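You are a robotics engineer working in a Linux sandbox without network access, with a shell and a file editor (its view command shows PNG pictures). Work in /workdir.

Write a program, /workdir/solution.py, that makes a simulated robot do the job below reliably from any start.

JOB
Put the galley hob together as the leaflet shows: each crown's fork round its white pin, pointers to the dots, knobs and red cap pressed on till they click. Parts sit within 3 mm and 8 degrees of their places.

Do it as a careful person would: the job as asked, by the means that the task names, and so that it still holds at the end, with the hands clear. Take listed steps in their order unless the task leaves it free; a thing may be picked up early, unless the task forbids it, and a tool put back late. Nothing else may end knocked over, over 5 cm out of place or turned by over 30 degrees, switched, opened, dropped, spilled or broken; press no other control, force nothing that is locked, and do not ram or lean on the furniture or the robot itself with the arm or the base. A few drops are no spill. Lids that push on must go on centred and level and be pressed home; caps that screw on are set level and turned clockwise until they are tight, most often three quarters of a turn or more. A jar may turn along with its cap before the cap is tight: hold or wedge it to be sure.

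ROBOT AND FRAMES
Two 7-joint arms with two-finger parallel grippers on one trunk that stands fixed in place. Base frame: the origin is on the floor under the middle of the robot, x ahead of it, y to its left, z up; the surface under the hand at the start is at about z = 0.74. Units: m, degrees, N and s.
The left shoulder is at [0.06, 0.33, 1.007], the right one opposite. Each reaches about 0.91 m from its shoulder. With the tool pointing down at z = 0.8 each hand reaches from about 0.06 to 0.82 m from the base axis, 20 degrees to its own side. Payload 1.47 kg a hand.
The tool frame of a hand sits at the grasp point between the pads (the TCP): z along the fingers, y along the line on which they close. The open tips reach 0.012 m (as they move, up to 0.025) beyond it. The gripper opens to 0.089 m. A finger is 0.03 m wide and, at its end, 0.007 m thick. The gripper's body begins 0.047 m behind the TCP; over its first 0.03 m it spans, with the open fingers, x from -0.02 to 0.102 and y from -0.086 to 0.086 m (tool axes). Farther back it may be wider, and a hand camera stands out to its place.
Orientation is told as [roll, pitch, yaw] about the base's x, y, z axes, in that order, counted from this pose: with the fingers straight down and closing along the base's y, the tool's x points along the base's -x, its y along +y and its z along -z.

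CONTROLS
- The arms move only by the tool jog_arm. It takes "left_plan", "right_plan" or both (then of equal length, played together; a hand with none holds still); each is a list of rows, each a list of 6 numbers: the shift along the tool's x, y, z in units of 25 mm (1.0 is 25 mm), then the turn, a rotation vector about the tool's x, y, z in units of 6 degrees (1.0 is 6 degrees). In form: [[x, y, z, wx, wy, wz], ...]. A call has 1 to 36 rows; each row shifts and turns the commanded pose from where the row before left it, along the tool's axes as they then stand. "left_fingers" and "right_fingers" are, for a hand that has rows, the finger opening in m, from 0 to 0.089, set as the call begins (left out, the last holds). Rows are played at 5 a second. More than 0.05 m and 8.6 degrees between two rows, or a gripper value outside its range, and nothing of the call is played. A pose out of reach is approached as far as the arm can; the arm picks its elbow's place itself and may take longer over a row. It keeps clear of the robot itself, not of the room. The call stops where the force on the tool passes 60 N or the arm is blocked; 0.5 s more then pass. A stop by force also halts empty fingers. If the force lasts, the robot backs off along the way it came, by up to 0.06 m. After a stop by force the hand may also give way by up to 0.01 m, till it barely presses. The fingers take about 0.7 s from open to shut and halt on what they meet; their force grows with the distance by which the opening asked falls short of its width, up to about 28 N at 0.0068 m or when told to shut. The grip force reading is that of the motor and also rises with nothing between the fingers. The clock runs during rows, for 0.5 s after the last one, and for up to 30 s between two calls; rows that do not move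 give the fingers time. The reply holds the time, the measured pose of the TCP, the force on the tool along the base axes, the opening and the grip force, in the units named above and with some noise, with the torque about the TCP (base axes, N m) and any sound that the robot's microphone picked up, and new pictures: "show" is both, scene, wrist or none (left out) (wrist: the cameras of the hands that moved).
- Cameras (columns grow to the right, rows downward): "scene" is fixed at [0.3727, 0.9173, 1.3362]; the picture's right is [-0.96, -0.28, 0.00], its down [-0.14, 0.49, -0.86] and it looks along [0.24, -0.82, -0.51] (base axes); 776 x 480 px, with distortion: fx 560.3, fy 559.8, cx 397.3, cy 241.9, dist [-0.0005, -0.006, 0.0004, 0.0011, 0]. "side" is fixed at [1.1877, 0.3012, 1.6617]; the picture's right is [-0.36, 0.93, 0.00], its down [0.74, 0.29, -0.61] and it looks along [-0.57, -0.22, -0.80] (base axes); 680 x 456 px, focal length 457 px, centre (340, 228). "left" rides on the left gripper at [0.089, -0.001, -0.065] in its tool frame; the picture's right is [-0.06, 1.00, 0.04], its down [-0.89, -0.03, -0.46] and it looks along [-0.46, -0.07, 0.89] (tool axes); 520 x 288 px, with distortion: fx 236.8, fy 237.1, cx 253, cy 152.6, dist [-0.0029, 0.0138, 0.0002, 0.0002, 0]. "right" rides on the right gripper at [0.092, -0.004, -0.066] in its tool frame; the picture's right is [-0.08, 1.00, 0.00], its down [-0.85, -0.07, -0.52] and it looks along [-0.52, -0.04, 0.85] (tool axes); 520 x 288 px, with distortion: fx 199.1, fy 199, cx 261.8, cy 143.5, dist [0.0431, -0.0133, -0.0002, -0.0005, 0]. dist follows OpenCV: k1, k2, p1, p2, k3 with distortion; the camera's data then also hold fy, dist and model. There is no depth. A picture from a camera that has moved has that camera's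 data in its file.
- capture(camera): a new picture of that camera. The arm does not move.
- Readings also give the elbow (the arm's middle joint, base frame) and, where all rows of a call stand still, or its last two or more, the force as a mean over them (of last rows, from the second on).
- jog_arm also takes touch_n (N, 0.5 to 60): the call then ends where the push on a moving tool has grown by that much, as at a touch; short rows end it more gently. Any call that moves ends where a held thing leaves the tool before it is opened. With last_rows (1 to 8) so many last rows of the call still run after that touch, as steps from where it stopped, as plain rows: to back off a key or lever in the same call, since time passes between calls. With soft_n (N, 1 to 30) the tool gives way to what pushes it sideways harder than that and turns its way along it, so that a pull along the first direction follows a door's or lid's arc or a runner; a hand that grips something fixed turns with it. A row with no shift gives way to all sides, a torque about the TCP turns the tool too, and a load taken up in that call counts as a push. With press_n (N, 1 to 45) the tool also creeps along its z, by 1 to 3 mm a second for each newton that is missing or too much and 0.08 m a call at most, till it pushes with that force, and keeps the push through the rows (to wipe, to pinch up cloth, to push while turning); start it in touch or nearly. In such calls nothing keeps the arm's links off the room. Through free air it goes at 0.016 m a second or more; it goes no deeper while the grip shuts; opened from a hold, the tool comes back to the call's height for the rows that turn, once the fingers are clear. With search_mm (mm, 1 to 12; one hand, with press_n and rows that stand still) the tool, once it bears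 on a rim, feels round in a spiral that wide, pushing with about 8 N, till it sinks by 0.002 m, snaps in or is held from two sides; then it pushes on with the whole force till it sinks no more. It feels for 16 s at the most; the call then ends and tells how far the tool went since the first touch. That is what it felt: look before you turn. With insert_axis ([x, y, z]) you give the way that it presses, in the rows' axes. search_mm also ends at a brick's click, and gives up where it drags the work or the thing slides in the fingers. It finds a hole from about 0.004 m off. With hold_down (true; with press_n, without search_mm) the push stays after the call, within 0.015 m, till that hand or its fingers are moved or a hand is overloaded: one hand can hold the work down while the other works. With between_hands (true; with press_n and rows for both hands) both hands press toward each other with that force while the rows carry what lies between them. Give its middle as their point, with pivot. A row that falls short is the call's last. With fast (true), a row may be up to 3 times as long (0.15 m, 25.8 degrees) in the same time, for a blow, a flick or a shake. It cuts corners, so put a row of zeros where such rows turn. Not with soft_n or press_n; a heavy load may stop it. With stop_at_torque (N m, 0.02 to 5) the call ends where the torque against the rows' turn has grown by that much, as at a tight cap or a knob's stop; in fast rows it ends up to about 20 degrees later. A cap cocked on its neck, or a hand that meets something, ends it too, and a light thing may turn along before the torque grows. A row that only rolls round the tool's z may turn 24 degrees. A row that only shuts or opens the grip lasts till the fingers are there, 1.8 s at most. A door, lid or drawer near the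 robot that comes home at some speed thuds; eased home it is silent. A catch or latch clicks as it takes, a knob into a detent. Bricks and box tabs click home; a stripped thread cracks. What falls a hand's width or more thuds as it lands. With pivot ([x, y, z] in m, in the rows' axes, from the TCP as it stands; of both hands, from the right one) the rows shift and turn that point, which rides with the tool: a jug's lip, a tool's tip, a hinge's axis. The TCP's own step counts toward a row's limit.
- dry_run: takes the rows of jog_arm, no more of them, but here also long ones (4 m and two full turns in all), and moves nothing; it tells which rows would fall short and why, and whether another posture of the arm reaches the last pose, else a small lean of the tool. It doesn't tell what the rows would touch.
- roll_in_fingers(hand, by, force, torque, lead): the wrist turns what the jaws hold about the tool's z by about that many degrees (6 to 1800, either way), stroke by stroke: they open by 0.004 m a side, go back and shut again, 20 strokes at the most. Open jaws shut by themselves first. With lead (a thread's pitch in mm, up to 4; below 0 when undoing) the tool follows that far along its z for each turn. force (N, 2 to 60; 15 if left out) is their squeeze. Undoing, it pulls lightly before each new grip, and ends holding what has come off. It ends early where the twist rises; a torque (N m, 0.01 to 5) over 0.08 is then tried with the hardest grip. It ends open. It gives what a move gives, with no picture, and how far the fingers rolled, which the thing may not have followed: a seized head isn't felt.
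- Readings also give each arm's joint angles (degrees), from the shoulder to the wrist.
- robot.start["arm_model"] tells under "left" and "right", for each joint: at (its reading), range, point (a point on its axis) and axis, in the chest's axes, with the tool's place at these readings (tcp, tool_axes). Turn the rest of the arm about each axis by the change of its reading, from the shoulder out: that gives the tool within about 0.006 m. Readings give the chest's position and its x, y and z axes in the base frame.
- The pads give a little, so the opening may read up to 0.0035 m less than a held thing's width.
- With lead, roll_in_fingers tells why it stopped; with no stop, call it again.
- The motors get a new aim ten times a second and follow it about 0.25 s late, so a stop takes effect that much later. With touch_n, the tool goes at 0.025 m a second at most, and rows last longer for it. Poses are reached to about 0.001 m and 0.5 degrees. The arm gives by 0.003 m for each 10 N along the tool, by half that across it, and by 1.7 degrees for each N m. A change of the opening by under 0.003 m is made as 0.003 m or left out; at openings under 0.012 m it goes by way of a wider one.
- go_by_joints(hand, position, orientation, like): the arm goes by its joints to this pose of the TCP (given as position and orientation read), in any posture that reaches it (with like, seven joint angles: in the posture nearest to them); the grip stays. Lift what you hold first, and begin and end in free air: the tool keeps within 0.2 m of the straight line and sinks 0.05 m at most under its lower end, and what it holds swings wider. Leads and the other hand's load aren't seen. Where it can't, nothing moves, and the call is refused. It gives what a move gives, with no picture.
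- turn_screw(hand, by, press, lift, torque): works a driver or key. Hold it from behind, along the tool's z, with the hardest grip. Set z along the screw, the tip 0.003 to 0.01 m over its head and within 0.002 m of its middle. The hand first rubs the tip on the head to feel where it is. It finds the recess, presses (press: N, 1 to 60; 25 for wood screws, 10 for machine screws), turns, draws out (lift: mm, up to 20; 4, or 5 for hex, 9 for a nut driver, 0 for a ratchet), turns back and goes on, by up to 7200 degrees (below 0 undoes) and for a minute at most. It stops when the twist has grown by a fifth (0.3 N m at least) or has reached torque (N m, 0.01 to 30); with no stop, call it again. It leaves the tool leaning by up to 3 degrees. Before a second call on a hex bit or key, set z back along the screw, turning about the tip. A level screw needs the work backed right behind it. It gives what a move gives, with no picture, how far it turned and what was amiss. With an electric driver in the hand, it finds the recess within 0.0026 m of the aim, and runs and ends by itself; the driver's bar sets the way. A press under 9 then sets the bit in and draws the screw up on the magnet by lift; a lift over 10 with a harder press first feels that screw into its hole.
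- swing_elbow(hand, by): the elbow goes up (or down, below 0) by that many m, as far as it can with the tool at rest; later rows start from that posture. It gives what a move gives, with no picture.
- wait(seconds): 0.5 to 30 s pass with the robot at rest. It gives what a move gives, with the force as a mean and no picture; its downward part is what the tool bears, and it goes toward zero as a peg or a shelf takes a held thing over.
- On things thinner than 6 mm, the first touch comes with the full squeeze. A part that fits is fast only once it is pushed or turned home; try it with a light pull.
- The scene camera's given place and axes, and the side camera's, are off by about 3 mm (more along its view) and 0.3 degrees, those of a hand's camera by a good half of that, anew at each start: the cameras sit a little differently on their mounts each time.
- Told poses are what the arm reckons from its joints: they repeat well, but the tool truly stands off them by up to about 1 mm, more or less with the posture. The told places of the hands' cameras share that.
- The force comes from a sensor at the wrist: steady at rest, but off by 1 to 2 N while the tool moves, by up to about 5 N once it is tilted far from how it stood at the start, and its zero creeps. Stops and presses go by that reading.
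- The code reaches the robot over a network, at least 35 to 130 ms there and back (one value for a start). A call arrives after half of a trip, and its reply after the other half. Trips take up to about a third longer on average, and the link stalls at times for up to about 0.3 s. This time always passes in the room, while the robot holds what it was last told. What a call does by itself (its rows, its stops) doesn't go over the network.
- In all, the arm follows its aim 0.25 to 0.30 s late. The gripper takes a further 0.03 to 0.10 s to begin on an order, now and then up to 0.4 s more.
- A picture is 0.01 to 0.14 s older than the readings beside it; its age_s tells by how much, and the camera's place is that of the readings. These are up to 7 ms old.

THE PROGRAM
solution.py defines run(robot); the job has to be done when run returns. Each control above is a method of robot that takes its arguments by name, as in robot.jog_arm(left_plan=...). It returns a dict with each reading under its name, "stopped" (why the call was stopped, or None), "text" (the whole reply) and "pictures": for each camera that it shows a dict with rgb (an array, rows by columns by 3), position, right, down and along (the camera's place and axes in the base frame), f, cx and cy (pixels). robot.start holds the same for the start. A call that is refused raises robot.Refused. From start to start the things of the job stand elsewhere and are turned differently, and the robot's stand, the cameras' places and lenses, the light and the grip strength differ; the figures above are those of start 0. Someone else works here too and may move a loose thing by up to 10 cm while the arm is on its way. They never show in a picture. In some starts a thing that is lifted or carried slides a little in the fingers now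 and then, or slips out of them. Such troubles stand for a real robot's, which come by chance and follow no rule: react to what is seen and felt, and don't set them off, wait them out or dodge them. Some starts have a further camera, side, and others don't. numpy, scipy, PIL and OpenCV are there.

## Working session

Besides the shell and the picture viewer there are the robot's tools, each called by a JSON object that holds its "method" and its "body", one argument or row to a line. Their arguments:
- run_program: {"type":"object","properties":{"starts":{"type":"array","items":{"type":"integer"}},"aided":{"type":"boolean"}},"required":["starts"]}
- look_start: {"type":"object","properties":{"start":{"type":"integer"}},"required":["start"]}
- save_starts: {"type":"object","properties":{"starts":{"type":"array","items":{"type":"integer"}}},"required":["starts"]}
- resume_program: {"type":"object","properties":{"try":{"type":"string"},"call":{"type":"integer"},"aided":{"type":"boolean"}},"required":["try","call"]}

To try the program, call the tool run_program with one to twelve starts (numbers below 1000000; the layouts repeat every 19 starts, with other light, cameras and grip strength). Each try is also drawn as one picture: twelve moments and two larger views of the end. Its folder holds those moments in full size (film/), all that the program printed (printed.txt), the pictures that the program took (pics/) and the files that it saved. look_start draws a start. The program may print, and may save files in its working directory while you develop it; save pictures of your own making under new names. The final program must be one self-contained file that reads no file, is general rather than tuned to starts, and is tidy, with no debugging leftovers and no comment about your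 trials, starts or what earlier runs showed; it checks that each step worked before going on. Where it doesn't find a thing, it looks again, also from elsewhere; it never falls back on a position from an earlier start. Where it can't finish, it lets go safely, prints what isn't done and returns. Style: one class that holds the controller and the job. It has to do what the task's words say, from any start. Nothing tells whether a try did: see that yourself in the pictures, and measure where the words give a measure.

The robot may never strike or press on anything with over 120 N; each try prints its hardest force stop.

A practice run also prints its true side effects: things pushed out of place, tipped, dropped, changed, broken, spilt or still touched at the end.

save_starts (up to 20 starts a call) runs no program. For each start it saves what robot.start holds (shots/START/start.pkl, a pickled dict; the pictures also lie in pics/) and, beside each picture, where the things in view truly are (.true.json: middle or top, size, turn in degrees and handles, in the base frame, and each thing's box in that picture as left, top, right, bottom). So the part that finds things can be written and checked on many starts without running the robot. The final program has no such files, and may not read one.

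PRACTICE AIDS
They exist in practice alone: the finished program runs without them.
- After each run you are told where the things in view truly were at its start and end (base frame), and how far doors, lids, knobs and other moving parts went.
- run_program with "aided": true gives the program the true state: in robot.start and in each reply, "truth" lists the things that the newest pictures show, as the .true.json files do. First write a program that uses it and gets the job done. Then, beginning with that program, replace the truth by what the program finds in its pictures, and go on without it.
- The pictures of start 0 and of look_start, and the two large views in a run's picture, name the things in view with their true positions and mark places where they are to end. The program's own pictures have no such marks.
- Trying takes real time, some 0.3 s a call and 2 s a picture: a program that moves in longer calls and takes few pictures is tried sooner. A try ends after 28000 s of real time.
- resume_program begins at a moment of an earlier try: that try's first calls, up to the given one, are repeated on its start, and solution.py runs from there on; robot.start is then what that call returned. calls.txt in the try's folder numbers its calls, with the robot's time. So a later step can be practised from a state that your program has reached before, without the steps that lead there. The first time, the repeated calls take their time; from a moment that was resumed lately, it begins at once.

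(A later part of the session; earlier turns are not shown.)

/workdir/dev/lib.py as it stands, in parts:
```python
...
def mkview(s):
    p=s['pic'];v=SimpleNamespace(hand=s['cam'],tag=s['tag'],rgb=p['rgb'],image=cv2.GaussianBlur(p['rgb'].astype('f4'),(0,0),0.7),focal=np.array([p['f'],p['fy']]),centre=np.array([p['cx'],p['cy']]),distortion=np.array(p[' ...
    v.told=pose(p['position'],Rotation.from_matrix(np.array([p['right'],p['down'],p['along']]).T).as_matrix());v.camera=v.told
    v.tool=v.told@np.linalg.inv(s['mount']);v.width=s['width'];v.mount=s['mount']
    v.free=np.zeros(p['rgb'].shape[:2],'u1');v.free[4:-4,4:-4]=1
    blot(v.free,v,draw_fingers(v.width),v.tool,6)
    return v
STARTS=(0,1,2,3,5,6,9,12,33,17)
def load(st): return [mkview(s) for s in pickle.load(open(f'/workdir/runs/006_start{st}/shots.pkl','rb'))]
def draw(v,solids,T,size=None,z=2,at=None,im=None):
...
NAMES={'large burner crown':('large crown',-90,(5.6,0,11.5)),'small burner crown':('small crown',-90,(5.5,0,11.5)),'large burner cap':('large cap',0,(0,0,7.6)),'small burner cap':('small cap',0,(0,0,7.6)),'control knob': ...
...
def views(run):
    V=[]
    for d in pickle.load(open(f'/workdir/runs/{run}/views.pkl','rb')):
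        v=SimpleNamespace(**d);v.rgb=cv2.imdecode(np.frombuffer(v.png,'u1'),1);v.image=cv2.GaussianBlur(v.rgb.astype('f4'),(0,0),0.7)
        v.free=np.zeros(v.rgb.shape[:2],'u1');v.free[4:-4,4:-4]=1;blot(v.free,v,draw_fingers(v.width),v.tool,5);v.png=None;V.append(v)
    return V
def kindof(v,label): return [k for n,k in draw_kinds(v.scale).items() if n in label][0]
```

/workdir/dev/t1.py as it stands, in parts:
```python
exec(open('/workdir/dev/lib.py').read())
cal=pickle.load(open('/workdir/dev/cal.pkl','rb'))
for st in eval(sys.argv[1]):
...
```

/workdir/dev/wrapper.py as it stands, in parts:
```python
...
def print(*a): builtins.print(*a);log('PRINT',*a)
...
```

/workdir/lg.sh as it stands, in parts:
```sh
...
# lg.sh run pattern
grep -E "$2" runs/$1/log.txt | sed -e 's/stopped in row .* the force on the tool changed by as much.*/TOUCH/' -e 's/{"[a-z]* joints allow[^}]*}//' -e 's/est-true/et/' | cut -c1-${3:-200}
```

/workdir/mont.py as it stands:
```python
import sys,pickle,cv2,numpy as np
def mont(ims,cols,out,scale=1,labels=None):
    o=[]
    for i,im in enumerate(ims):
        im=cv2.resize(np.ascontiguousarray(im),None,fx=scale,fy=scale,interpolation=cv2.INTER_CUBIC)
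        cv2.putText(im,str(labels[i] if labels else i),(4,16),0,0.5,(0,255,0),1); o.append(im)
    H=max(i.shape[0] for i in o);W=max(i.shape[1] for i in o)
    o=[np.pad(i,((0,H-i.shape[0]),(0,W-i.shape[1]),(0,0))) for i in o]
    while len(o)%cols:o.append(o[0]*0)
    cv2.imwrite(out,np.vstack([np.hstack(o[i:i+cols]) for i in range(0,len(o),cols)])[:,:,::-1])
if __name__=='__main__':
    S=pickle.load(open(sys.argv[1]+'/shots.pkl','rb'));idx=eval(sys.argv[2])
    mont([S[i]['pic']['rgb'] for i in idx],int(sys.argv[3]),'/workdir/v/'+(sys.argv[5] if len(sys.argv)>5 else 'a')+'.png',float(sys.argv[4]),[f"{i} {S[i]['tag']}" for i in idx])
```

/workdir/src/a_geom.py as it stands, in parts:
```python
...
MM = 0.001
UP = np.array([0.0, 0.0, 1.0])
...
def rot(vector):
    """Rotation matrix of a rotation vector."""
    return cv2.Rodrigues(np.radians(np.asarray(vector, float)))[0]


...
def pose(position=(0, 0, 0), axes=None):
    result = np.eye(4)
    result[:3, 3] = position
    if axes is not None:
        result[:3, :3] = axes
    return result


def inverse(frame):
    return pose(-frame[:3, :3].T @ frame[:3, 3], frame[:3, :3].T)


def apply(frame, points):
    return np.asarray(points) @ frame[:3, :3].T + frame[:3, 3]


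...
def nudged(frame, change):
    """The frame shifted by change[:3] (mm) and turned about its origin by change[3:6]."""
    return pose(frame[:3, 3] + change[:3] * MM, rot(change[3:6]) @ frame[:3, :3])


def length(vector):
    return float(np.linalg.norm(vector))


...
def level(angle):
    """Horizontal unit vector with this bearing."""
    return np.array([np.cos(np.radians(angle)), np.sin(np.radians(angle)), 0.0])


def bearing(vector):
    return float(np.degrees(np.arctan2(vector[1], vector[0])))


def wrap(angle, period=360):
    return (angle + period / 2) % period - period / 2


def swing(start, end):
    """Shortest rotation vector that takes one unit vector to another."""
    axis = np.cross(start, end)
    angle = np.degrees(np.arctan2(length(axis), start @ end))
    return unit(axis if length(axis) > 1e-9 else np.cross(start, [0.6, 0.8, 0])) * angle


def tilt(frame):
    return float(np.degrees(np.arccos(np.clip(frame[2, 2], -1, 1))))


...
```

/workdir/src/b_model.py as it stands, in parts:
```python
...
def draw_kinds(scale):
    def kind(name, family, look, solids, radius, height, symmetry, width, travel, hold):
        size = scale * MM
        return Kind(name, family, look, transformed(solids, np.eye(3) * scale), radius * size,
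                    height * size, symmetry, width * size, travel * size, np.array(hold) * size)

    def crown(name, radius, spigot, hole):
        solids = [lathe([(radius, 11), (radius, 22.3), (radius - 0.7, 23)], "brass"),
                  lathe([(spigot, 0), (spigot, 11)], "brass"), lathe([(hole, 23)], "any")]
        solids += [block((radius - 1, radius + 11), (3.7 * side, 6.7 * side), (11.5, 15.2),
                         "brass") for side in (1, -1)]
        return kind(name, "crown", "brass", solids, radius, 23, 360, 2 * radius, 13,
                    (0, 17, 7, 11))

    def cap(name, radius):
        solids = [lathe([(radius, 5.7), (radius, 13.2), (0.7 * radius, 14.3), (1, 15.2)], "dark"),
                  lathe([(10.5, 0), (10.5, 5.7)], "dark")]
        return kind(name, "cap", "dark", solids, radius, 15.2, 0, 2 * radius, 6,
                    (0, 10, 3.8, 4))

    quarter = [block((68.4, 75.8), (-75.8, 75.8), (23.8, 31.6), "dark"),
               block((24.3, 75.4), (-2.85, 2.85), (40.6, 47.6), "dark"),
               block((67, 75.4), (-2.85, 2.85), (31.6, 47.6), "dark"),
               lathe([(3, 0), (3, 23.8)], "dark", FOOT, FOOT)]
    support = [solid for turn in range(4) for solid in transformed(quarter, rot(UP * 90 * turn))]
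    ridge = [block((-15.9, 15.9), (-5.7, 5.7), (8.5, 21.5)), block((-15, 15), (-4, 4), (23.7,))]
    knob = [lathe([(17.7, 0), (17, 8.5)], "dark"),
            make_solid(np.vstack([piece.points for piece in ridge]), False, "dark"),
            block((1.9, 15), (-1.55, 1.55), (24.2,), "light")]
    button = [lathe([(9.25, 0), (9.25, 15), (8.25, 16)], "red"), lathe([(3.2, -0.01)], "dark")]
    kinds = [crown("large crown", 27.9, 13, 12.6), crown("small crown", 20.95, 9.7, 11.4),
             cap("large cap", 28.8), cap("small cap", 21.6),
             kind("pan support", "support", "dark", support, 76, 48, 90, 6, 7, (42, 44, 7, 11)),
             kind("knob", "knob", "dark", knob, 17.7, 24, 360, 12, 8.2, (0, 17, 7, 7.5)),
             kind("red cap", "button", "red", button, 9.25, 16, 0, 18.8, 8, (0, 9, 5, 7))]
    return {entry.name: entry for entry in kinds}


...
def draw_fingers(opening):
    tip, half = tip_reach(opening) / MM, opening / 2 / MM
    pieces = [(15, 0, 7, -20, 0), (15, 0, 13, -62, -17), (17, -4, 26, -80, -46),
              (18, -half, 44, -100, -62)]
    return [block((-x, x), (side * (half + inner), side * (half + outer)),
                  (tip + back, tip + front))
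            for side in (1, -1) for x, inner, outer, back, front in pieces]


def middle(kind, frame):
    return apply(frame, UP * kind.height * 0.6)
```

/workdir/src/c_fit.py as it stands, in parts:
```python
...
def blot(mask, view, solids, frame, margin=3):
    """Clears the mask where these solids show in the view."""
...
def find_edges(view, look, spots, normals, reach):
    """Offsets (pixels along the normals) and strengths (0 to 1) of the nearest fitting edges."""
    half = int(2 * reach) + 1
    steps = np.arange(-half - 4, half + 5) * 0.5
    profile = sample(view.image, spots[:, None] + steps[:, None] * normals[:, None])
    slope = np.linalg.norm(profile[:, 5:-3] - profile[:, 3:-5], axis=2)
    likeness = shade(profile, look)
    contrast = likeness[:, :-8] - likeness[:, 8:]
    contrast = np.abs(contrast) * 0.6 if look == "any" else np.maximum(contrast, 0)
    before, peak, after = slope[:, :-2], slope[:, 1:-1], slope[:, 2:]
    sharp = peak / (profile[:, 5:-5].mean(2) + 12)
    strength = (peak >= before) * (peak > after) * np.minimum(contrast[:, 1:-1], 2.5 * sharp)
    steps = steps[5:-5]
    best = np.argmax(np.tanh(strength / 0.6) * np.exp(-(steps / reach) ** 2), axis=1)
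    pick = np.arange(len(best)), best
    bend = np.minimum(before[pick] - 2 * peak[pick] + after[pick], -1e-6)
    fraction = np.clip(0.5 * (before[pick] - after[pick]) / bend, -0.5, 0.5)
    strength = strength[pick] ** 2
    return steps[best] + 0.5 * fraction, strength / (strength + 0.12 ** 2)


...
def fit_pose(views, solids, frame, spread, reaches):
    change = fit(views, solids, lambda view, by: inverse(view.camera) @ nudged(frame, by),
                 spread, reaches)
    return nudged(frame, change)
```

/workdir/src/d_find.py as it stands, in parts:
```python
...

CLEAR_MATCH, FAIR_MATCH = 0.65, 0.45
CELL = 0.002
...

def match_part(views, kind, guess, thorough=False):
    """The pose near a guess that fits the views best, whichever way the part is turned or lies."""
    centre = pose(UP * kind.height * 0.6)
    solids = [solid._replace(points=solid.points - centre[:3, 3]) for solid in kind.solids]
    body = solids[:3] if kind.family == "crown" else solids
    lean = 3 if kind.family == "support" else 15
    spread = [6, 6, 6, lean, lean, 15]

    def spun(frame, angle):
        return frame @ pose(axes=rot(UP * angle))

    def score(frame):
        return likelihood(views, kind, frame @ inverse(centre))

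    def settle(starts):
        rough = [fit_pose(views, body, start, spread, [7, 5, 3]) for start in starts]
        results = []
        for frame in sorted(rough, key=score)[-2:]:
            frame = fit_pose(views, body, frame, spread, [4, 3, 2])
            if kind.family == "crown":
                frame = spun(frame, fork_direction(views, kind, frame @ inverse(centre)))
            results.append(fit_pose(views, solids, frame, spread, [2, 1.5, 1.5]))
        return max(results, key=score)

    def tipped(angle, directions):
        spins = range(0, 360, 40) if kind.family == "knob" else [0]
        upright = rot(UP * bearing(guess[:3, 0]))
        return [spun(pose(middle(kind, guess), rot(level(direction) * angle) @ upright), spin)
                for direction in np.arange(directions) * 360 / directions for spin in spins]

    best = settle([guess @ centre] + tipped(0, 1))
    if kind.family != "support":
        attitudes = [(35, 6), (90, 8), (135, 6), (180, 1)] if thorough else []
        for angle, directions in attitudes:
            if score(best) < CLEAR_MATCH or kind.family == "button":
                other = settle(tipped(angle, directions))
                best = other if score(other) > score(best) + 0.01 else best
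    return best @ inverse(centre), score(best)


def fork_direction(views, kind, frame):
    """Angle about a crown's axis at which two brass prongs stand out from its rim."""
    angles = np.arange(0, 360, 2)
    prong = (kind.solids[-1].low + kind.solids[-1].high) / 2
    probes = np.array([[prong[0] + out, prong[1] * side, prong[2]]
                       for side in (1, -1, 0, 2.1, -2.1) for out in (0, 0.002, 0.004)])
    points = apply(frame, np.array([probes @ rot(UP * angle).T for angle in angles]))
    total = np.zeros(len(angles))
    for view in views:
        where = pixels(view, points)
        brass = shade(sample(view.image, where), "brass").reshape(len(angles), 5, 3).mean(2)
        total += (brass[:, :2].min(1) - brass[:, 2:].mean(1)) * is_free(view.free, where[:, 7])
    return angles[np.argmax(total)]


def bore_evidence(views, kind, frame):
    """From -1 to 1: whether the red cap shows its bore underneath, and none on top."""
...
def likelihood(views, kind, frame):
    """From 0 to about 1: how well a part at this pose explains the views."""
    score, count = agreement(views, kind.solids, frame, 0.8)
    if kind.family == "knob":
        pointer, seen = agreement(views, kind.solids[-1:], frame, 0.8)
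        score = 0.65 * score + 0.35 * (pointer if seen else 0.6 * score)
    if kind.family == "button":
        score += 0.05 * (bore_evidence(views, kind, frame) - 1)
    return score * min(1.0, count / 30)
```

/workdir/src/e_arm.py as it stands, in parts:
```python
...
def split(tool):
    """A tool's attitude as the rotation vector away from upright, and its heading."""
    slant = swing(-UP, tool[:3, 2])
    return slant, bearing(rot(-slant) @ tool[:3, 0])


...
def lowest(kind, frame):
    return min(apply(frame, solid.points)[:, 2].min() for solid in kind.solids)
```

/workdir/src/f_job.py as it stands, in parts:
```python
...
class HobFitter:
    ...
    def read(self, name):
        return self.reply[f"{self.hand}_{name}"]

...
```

View /workdir/v/a.png

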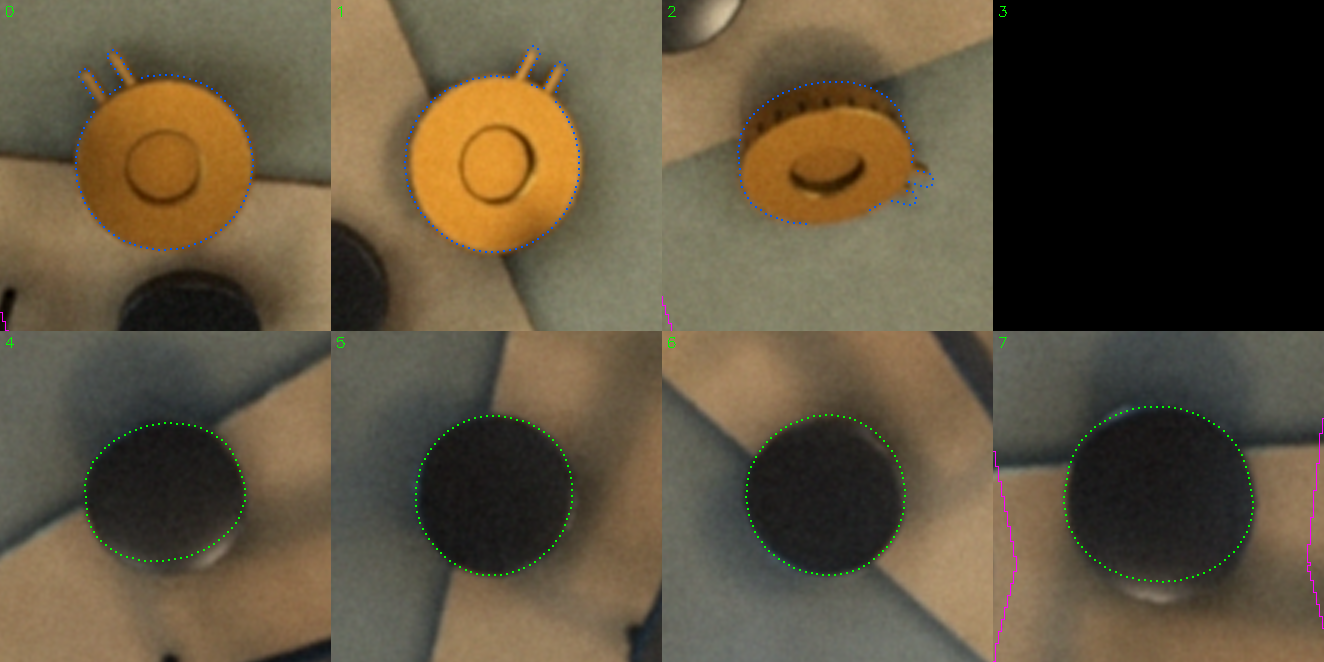

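View /workdir/v/b.png

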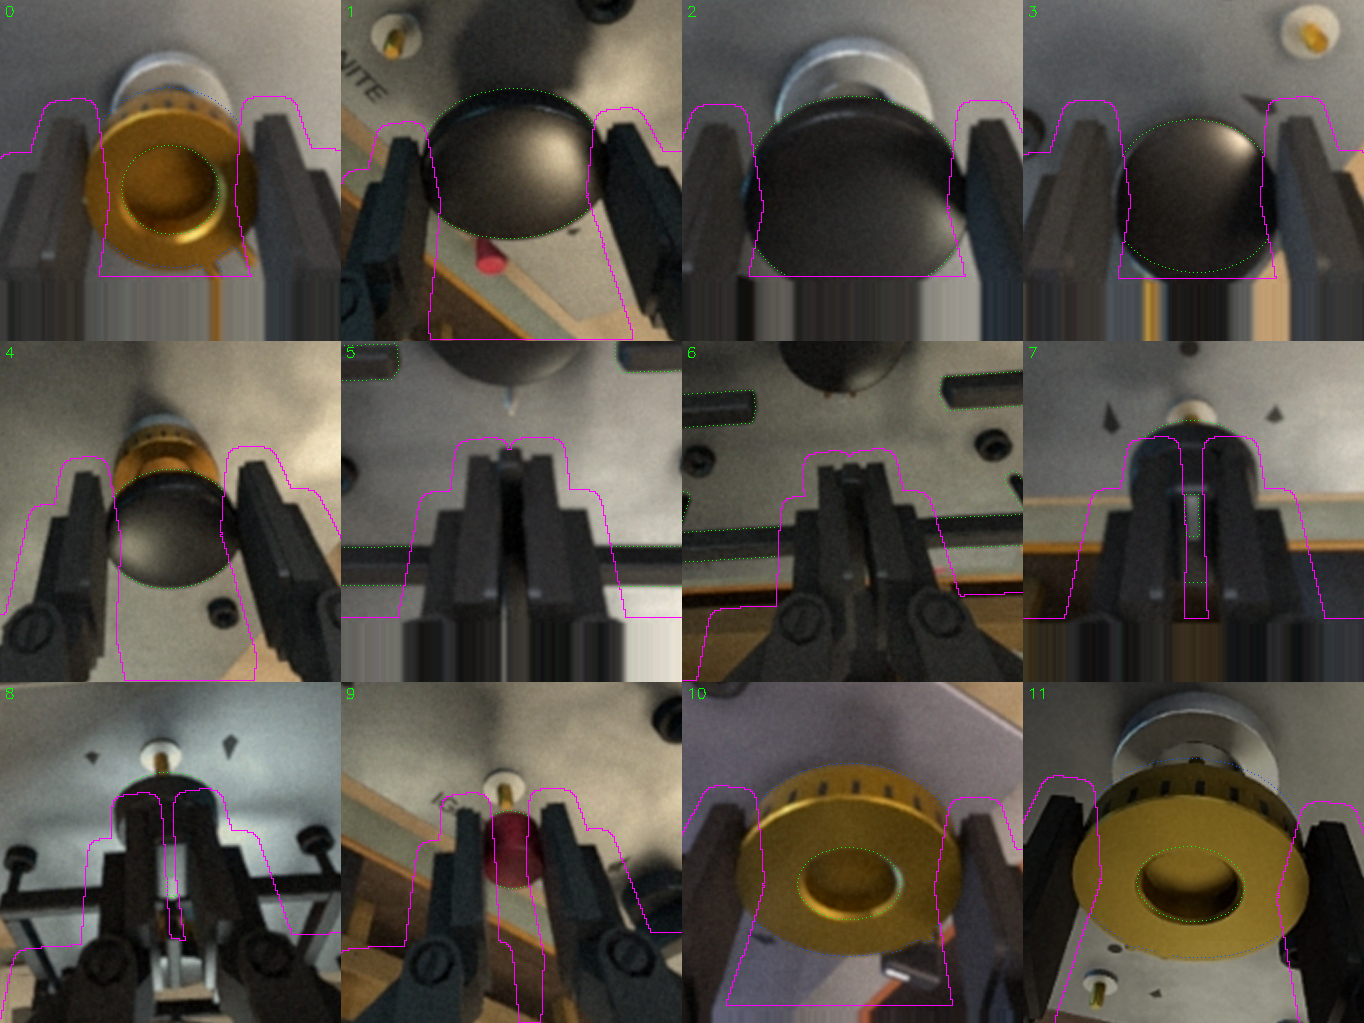

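```bash
cd /workdir && cat > dev/cases.py <<'E'
# builds dev/cases.pkl: close-up triplets with truth
exec(open('/workdir/dev/lib.py').read())
import re
cal=pickle.load(open('/workdir/dev/cal.pkl','rb'));C=[]
def slim(v): return dict(png=cv2.imencode('.png',v.rgb)[1].tobytes(),**{k:getattr(v,k) for k in('camera','tool','width','focal','centre','distortion','hand')})
for st in STARTS:
    V=load(st);sc=np.mean([cal[st,h][1]*(1+cal[st,h][2][6]/100) for h in('left','right')])
    for v in V:v.camera=v.told@nudged(np.eye(4),cal[st,v.hand][2][7:])
    for tag in sorted({v.tag for v in V}-{'hob','survey'}):
        n,y=tag.rsplit(' ',1);W=[v for v in V if v.tag==tag]
        t=[t for v in W for t in v.truth if t['name']==n and abs(t['centre'][1]-float(y))<.02][0]
        c=cal[st,W[0].hand]
        C.append(dict(id=f'{st}',views=[slim(v) for v in W],t=t,scale=sc,hob=nudged(c[0],c[2])))
for d in sorted(glob.glob('/workdir/runs/*/views.pkl')):
    run=d.split('/')[-2];V=views(run)
    if not V or not V[-1].truth:continue
    for l in open(d.replace('views.pkl','log.txt')):
        if l.startswith('     view'):i=int(l.split()[1])
        m=re.match(r'  measured (.*) (left|right) <(\S+) (\S+) (\S+)',l)
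        if m:
            k=kindof(V[i],m[1]);p=np.array([float(x) for x in m.groups()[2:]])
            T=[t for t in V[i].truth if NAMES.get(t['name'],[0])[0]==k.name and length(p-t['centre'])<.04]
            if T:C.append(dict(id=f'{run[1:3]}/{run[9:]}:{i}',views=[slim(v) for v in V[i-2:i+1]],t=T[0],scale=V[i].scale,hob=V[i].hob))
pickle.dump(C,open('/workdir/dev/cases.pkl','wb'));print(len(C))
E
cat >> dev/lib.py <<'E'
def unslim(d):
    v=SimpleNamespace(**d);v.rgb=cv2.imdecode(np.frombuffer(v.png,'u1'),1);v.image=cv2.GaussianBlur(v.rgb.astype('f4'),(0,0),0.7)
    v.free=np.zeros(v.rgb.shape[:2],'u1');v.free[4:-4,4:-4]=1;blot(v.free,v,draw_fingers(v.width),v.tool,4);return v
E
cat > dev/t2.py <<'E'
import os;os.environ['OMP_NUM_THREADS']=os.environ['OPENBLAS_NUM_THREADS']='1'
exec(open('/workdir/dev/lib.py').read())
from multiprocessing import Pool
cv2.setNumThreads(1)
C=pickle.load(open('/workdir/dev/cases.pkl','rb'))
def one(i):
    c=C[i];t=c['t'];n,dy,off=NAMES[t['name']];k=draw_kinds(c['scale'])[n];W=[unslim(d) for d in c['views']]
    r=np.random.default_rng(i);R=rot(UP*(t['yaw']+dy))
    g=pose(t['centre']-R@off*MM*c['scale']+r.normal(0,.0015,3),rot(UP*(t['yaw']+dy+(r.normal() if k.family=='support' else r.uniform(0,360)))))
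    t0=time.time();F,s=match_part(W,k,g,True)
    e=(apply(F,np.array(off)*MM*c['scale'])-t['centre'])/MM
    return i,n,F,s,e,wrap(bearing(F[:3,0])-t['yaw']-dy,k.symmetry) if k.symmetry else 0,tilt(F)-t['tilt'],time.time()-t0
idx=[i for i,c in enumerate(C) if len(sys.argv)<2 or any(w in NAMES[c['t']['name']][0] for w in sys.argv[1].split(','))]
R=Pool(2).map(one,idx,1);pickle.dump({r[0]:r[2] for r in R},open('/workdir/dev/last.pkl','wb'))
for n in sorted({r[1] for r in R}):
    A=[r for r in R if r[1]==n];bad=[r for r in A if length(r[4])>2.3 or abs(r[5])>4 or abs(r[6])>4.5];G=[r for r in A if not any(r is b for b in bad)]
    print(n,len(A),'score %.2f %.2f'%(min(r[3] for r in G),np.mean([r[3] for r in G])),'pos',np.mean([r[4] for r in G],0),np.std([r[4] for r in G],0),'yaw %.1f tilt %.1f'%(np.std([r[5] for r in G]),np.sqrt(np.mean([r[6]**2 for r in G]))),'%.1fs'%np.mean([r[7] for r in A]))
    for r in bad:print('    #%d'%r[0],C[r[0]]['id'],'%.2f'%r[3],r[4].round(1),'yaw %.0f tilt %.0f/%d'%(r[5],tilt(r[2]),C[r[0]]['t']['tilt']))
E
cat > dev/show.py <<'E'
exec(open('/workdir/dev/lib.py').read())
C=pickle.load(open('/workdir/dev/cases.pkl','rb'));L=pickle.load(open('/workdir/dev/last.pkl','rb'));ims=[];lab=[]
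for i in eval(sys.argv[1]):
    c=C[i];k=draw_kinds(c['scale'])[NAMES[c['t']['name']][0]];size,z={'support':(230,1),'button':(46,5),'knob':(58,4)}.get(k.family,(78,3))
    for d in c['views']:ims.append(draw(unslim(d),k.solids if len(sys.argv)<3 else [],L[i],size,z,middle(k,L[i])));lab.append(i)
mont(ims,6,'/workdir/v/a.png',labels=lab)
E
python3 dev/cases.py && time python3 dev/t2.py
```

```text
129
knob 28 score 0.81 0.87 pos [-0.11  0.03 -0.19] [0.43 0.4  0.58] yaw 1.2 tilt 0.8 0.2s
large cap 16 score 0.64 0.82 pos [-0.23 -0.18 -0.23] [0.43 0.39 0.49] yaw 0.0 tilt 1.3 0.1s
large crown 14 score 0.67 0.71 pos [ 0.13 -0.16 -0.08] [0.36 0.4  0.6 ] yaw 1.1 tilt 0.9 0.2s
    #90 07/0:24 0.66 [ 0.4 -3.2  7.6] yaw 4 tilt 162/17
pan support 29 score 0.77 0.89 pos [-0.14 -0.03 -0.9 ] [0.42 0.46 0.65] yaw 0.3 tilt 0.2 0.4s
    #23 2 0.93 [ 0.9 -0.8 -2. ] yaw -0 tilt 0/0
    #104 07/0:87 0.80 [ 0.2  0.2 -2.5] yaw -0 tilt 0/0
red cap 12 score 0.85 0.88 pos [ 0.05 -0.03 -0.32] [0.43 0.64 0.75] yaw 0.0 tilt 1.7 0.3s
small cap 15 score 0.71 0.79 pos [-0.27 -0.21  0.16] [0.39 0.43 0.58] yaw 0.0 tilt 2.5 0.1s
    #7 0 0.65 [-0.6  0.5 -1.3] yaw 0 tilt 5/0
    #79 33 0.87 [ 0.   0.2 -0.8] yaw 0 tilt 5/0
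    #97 07/0:51 0.65 [-0.7  0.4  0.6] yaw 0 tilt 5/0
    #99 07/0:61 0.79 [ 0.1  0.2 -2.4] yaw 0 tilt 5/0
small crown 15 score 0.68 0.71 pos [-0.16 -0.08  0.09] [0.2  0.31 0.61] yaw 0.4 tilt 1.6 0.1s
    #80 33 0.68 [ 0.6  0.6 -0.8] yaw 13 tilt 41/43
    #92 07/0:32 0.75 [ 0.1  1.  -0.5] yaw 1 tilt 5/0
real	0m14.976s
user	0m28.810s
sys	0m0.346s
```

```bash
cd /workdir && cat > dev/t3.py <<'E'
exec(open('/workdir/dev/lib.py').read())
C=pickle.load(open('/workdir/dev/cases.pkl','rb'));L=pickle.load(open('/workdir/dev/last.pkl','rb'));O={}
for i,c in enumerate(C):
    t=c['t'];n,dy,off=NAMES[t['name']];k=draw_kinds(c['scale'])[n]
    if k.family=='support':continue
    W=[unslim(d) for d in c['views']];F=L[i]
    G=pose(middle(k,F)-UP*k.height*.6,rot(UP*bearing(F[:3,0])));G=fit_pose(W,k.solids,G,[3,3,3,.01,.01,5],[3,2,1.5,1.5])
    d=likelihood(W,k,F)-likelihood(W,k,G);table=c['hob'][2,3]-(42.5*c['scale']+6)*MM
    O.setdefault(n,[]).append('%.2f'%d+('(t%d/%.0f low%.1f)'%(t['tilt'],tilt(F),(lowest(k,F)-table)/MM) if t['tilt']>2 else ''))
for n in O:print(n,*sorted(O[n])[-12:])
E
python3 dev/t3.py; python3 dev/show.py 7,79,97,99,80,92
```

```text
knob 0.01 0.01 0.01 0.01 0.01 0.01 0.01 0.29(t12/12 low-0.1) 0.31(t11/12 low0.3) 0.34(t17/17 low-0.1) 0.36(t12/11 low0.6) 0.41(t19/19 low-0.6)
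red cap -0.00 -0.00 0.00 0.00 0.00 0.01 0.01 0.01 0.01 0.02 0.34(t90/90 low-0.5) 0.36(t24/23 low0.9)
large cap -0.00 -0.00 0.00 0.00 0.00 0.00 0.01 0.01 0.01 0.01 0.01 0.34(t22/22 low0.3)
large crown -0.00 -0.00 0.00 0.00 0.00 0.00 0.01 0.01 0.01 0.13(t16/15 low0.5) 0.23(t17/16 low0.3) 0.27(t17/162 low5.0)
small cap 0.01 0.01 0.01 0.01 0.01 0.01 0.01 0.02 0.02 0.12(t21/20 low0.3) 0.14(t19/21 low-0.3) 0.18(t21/20 low0.4)
small crown 0.00 0.00 0.00 0.00 0.00 0.01 0.01 0.01 0.01 0.01 0.02 0.35(t43/41 low-0.8)
```

View /workdir/v/a.png

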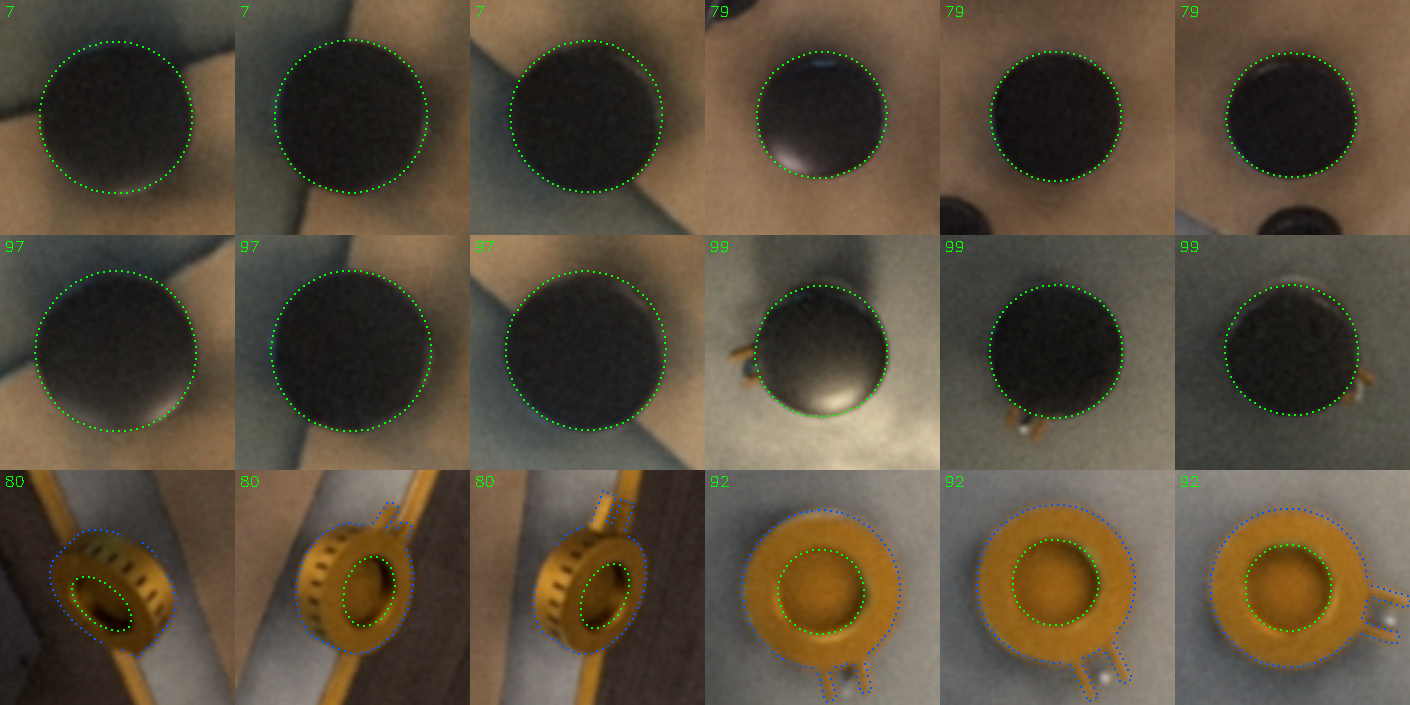

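```bash
cd /workdir && grep -B14 -A3 'PRINT right pan' runs/007_start0/log.txt | sed -e 's/{"[a-z]* joints allow[^}]*}//' | cut -c1-170; python3 - <<'E'
import pickle
for s in(0,1):
  V=pickle.load(open(f'/workdir/runs/007_start{s}/views.pkl','rb'));last={}
  for i,v in enumerate(V):
    for t in v['truth']:
        if not any(w in t['name'] for w in('burner','support','knob','igniter')) and last.get(t['name'])!=t['centre']:print(s,i,t['name'],t['centre'],t['size']);last[t['name']]=t['centre']
E
```

```text
      move 0.695 -0.293 0.899 h-11 l30 err [-0.43 0.36 0.47] [0.34 -0.07 -0.22] [-9 21 13 112 -34 20 43]
     view 71
    call 166 443.7 jog_arm {'show': 'wrist', 'right_fingers': 0.089}  
      move 0.752 -0.286 0.905 h79 l10 err [-0.34 -0.22 0.25] [-0.20 0.04 0.08] [-18 54 38 54 -22 75 -67]
     view 72
  measured right pan support right <0.7377 -0.2883 0.7438 b82.5 t0.1> 0.92 est-true [-0.31 0.71 -1.92] yaw 0.5 tilt 0/0
  plan right pan support right 270 0 True <0.0317 -0.0952 0.0010 b90.0 t0.0> 0.11 0.11
    call 167 445.9 go_by_joints {'hand': 'right', 'position': [0.7521, -0.2865, 0.9056], 'orientation': [0.0, 9.8, -101.4]}  
    call 168 449.7 jog_arm {'show': 'wrist', 'right_fingers': 0.021828099292104948}  
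      move 0.697 -0.283 0.844 h-8 l0 err [-0.10 0.91 -0.29] [0.11 -0.07 -0.10] [16 41 -17 80 13 60 4]
     view 73
  last look [-0.01 -0.46 -0.02] 0.95
  joint est-true [-0.35 0.35 -1.94] yaw 0.4 tilt 0/0
    call 169 452.1 jog_arm {'touch_n': 5} stopped in row 9 (right hand): the force on the tool changed by as much as was asked; the commanded pose now lies on the row's l
PRINT right pan support: the fingers met something on the way to it
  plan right pan support right 270 0 True <0.0317 -0.0952 0.0010 b90.0 t0.0> 0.11 0.11
    call 170 455.4 jog_arm {'show': 'wrist', 'right_fingers': 0.089}  
      move 0.734 -0.319 0.903 h-72 l0 err [-0.20 -0.14 -0.33] [-0.16 -0.16 0.01] [16 48 -27 60 21 75 62]
0 3 hob pan [0.694, 0.029, 0.778] [0.389, 0.267, 0.065]
0 3 hob kit board [0.682, 0.03, 0.743] [0.879, 0.329, 0.006]
0 3 hob leaflet [0.969, -0.036, 0.873] [0.42, 0.193, 0.265]
0 101 hob pan [0.693, 0.028, 0.778] [0.389, 0.267, 0.065]
0 101 hob kit board [0.681, 0.029, 0.743] [0.879, 0.329, 0.006]
1 3 light bulb box [0.958, -0.197, 0.791] [0.062, 0.062, 0.118]
1 3 hob pan [0.692, 0.134, 0.772] [0.404, 0.277, 0.068]
1 3 hob kit board [0.68, 0.133, 0.735] [0.851, 0.315, 0.006]
1 5 hob leaflet [1.017, 0.174, 0.864] [0.42, 0.193, 0.265]
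1 85 hob pan [0.692, 0.133, 0.772] [0.404, 0.277, 0.068]
1 85 hob kit board [0.681, 0.133, 0.735] [0.851, 0.315, 0.006]
```

```bash
cd /workdir && python3 - <<'E'
p='src/b_model.py';s=open(p).read()
s=s.replace("(23.8, 31.6)","(22.9, 30.7)").replace("(40.6, 47.6)","(39.7, 46.7)").replace("(31.6, 47.6)","(30.7, 46.7)").replace("(3, 23.8)]","(3, 22.9)]")
s=s.replace("(42, 44, 7, 11)","(44, 43.5, 6.5, 10)").replace("(0, 9, 5, 7)","(0, 10, 5, 7)").replace("2 * radius, 13,","2 * radius, 12,")
s=s.replace('''[(15, 0, 7, -20, 0), (15, 0, 13, -62, -17), (17, -4, 26, -80, -46),
              (18, -half, 44, -100, -62)]''','''[(15, 0, 7, -20, 0), (15, 0, 13, -62, -17), (17, 2, 26, -80, -46),
              (18, -half, 44, -100, -66)]''')
open(p,'w').write(s)
p='src/d_find.py';s=open(p).read()
a=s.index("def match_part");b=s.index("def fork_direction")
s=s[:a]+'''def match_part(views, kind, guess, thorough=False):
    """The pose near a guess that fits the views best, and its score.

    A thorough match also tries the part on its side and upside down. A part counts as level
    unless another attitude fits clearly better.
    """
    centre = pose(UP * kind.height * 0.6)
    solids = [solid._replace(points=solid.points - centre[:3, 3]) for solid in kind.solids]
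    body = solids[:3] if kind.family == "crown" else solids

    def spun(frame, angle):
        return frame @ pose(axes=rot(UP * angle))

    def score(frame):
        return likelihood(views, kind, frame @ inverse(centre))

    def merit(frame):
        return score(frame) - 0.07 * (tilt(frame) > 4) - 0.07 * (tilt(frame) > 100)

    def settle(angle, directions, play):
        spread, upright = [6, 6, 6, play, play, 15], rot(UP * bearing(guess[:3, 0]))
        starts = [spun(pose(middle(kind, guess), rot(level(direction) * angle) @ upright), spin)
                  for direction in np.arange(directions) * 360 / directions
                  for spin in (range(0, 360, 40) if kind.family == "knob" else [0])]
        starts += [guess @ centre] * (play > 1 and not angle)
        rough = [fit_pose(views, body, start, spread, [7, 5, 3]) for start in starts]
        results = []
        for frame in sorted(rough, key=score)[-2:]:
            frame = fit_pose(views, body, frame, spread, [4, 3, 2])
            if kind.family == "crown":
                frame = spun(frame, fork_direction(views, kind, frame @ inverse(centre)))
            results.append(fit_pose(views, solids, frame, spread, [2, 1.5, 1.5]))
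        return max(results, key=score)

    if kind.family == "support":
        best = settle(0, 1, 3)
    else:
        best, tipped = settle(0, 1, 0.01), settle(0, 1, 15)
        if tilt(tipped) > 4 or score(tipped) > score(best) + 0.05:
            best = max(best, tipped, key=merit)
        for angle, directions in [(35, 6), (90, 8), (135, 6), (180, 1)] * thorough:
            if score(best) < CLEAR_MATCH or kind.family == "button":
                best = max(best, settle(angle, directions, 15), key=merit)
    if not kind.symmetry:
        best = pose(best[:3, 3], rot(swing(UP, best[:3, 2])) @ rot(UP * bearing(best[:3, 2])))
    return best @ inverse(centre), score(best)


'''+s[b:]
s=s.replace("score += 0.05 * (bore_evidence(views, kind, frame) - 1)","score += 0.1 * (bore_evidence(views, kind, frame) - 1)").replace("0.65, 0.45","0.65, 0.48")
open(p,'w').write(s)
E
time python3 dev/t2.py
```

```text
knob 28 score 0.81 0.87 pos [-0.08 -0.   -0.15] [0.41 0.4  0.57] yaw 1.0 tilt 0.3 0.4s
large cap 16 score 0.64 0.81 pos [-0.23 -0.18 -0.24] [0.43 0.38 0.48] yaw 0.0 tilt 0.5 0.1s
large crown 14 score 0.63 0.70 pos [ 0.17 -0.15 -0.18] [0.37 0.38 0.69] yaw 1.3 tilt 0.4 0.2s
pan support 29 score 0.77 0.89 pos [-0.09 -0.04 -0.1 ] [0.45 0.47 0.71] yaw 0.3 tilt 0.2 0.4s
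red cap 12 score 0.85 0.88 pos [ 0.05 -0.03 -0.3 ] [0.42 0.64 0.75] yaw 0.0 tilt 1.7 0.3s
small cap 15 score 0.65 0.78 pos [-0.24 -0.1   0.01] [0.37 0.45 0.62] yaw 0.0 tilt 0.7 0.1s
    #97 07/0:51 0.71 [-0.6  1.4 -0.3] yaw 0 tilt 28/0
    #99 07/0:61 0.78 [ 0.2  0.2 -2.3] yaw 0 tilt 0/0
small crown 15 score 0.67 0.71 pos [-0.11 -0.09  0.04] [0.23 0.31 0.62] yaw 0.3 tilt 0.0 0.2s
    #80 33 0.68 [ 0.6  0.6 -0.8] yaw 13 tilt 41/43
real	0m18.396s
user	0m35.692s
sys	0m0.383s
```

```bash
cd /workdir && sed -n '/def shapefit/,/^def show/p' dev/lib0.py; cp src/c_fit.py /tmp/c_fit.bak; sed -i 's/contrast = np.abs(contrast) \* 0.6 if look == "any" else np.maximum(contrast, 0)/contrast = np.abs(contrast) * 0.6 if look == "any" else np.maximum(contrast, -0.5 * contrast * (look == "dark"))/' src/c_fit.py; python3 dev/t2.py 'e cap,l cap'; cp /tmp/c_fit.bak src/c_fit.py
```

```text
def shapefit(build,P0,items,reaches,spread=2.0):
    """items: list of (view, to_camera)"""
    names=list(P0);p=np.array([P0[k] for k in names],float);p0=p.copy()
    for reach in reaches:
        S=build(dict(zip(names,p)));SS=[build(dict(zip(names,p+e*0.02))) for e in np.eye(len(p))]
        V=np.vstack([s.points for s in S if s.look]);dV=np.array([np.vstack([s.points for s in s2 if s.look])-V for s2 in SS])
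        from scipy.spatial import cKDTree;tr=cKDTree(V)
        J,r,w=[],[],[]
        for v,M in items:
            for look,(X,u,n) in outline(v,S,M,2).items():
                o,s=find_edges(v,look,u,n,reach);i=tr.query(X)[1]
                J.append(((project(v,apply(M,X+dV[:,i]))-u)*n).sum(2).T*50);r.append(o);w.append(s)
        J,r,w=np.vstack(J),np.hstack(r),np.hstack(w);d=0*p
        for width in np.maximum(reach*np.array([.7,.4,.25]),.45):
            W=w/(1+((r-J@d)/width)**2);d=np.linalg.solve((J.T*W)@J+np.eye(len(p))/spread**2*5,J.T@(W*r))
        p=p+d
    return dict(zip(names,p))
def show(P): return ' '.join(f'{k}={v:.2f}' for k,v in P.items())
large cap 16 score 0.66 0.82 pos [-0.22 -0.18 -0.24] [0.43 0.39 0.48] yaw 0.0 tilt 0.0 0.1s
small cap 15 score 0.65 0.79 pos [-0.25 -0.04  0.07] [0.36 0.41 0.65] yaw 0.0 tilt 0.6 0.1s
    #99 07/0:61 0.78 [ 0.2  0.2 -2.3] yaw 0 tilt 0/0
```

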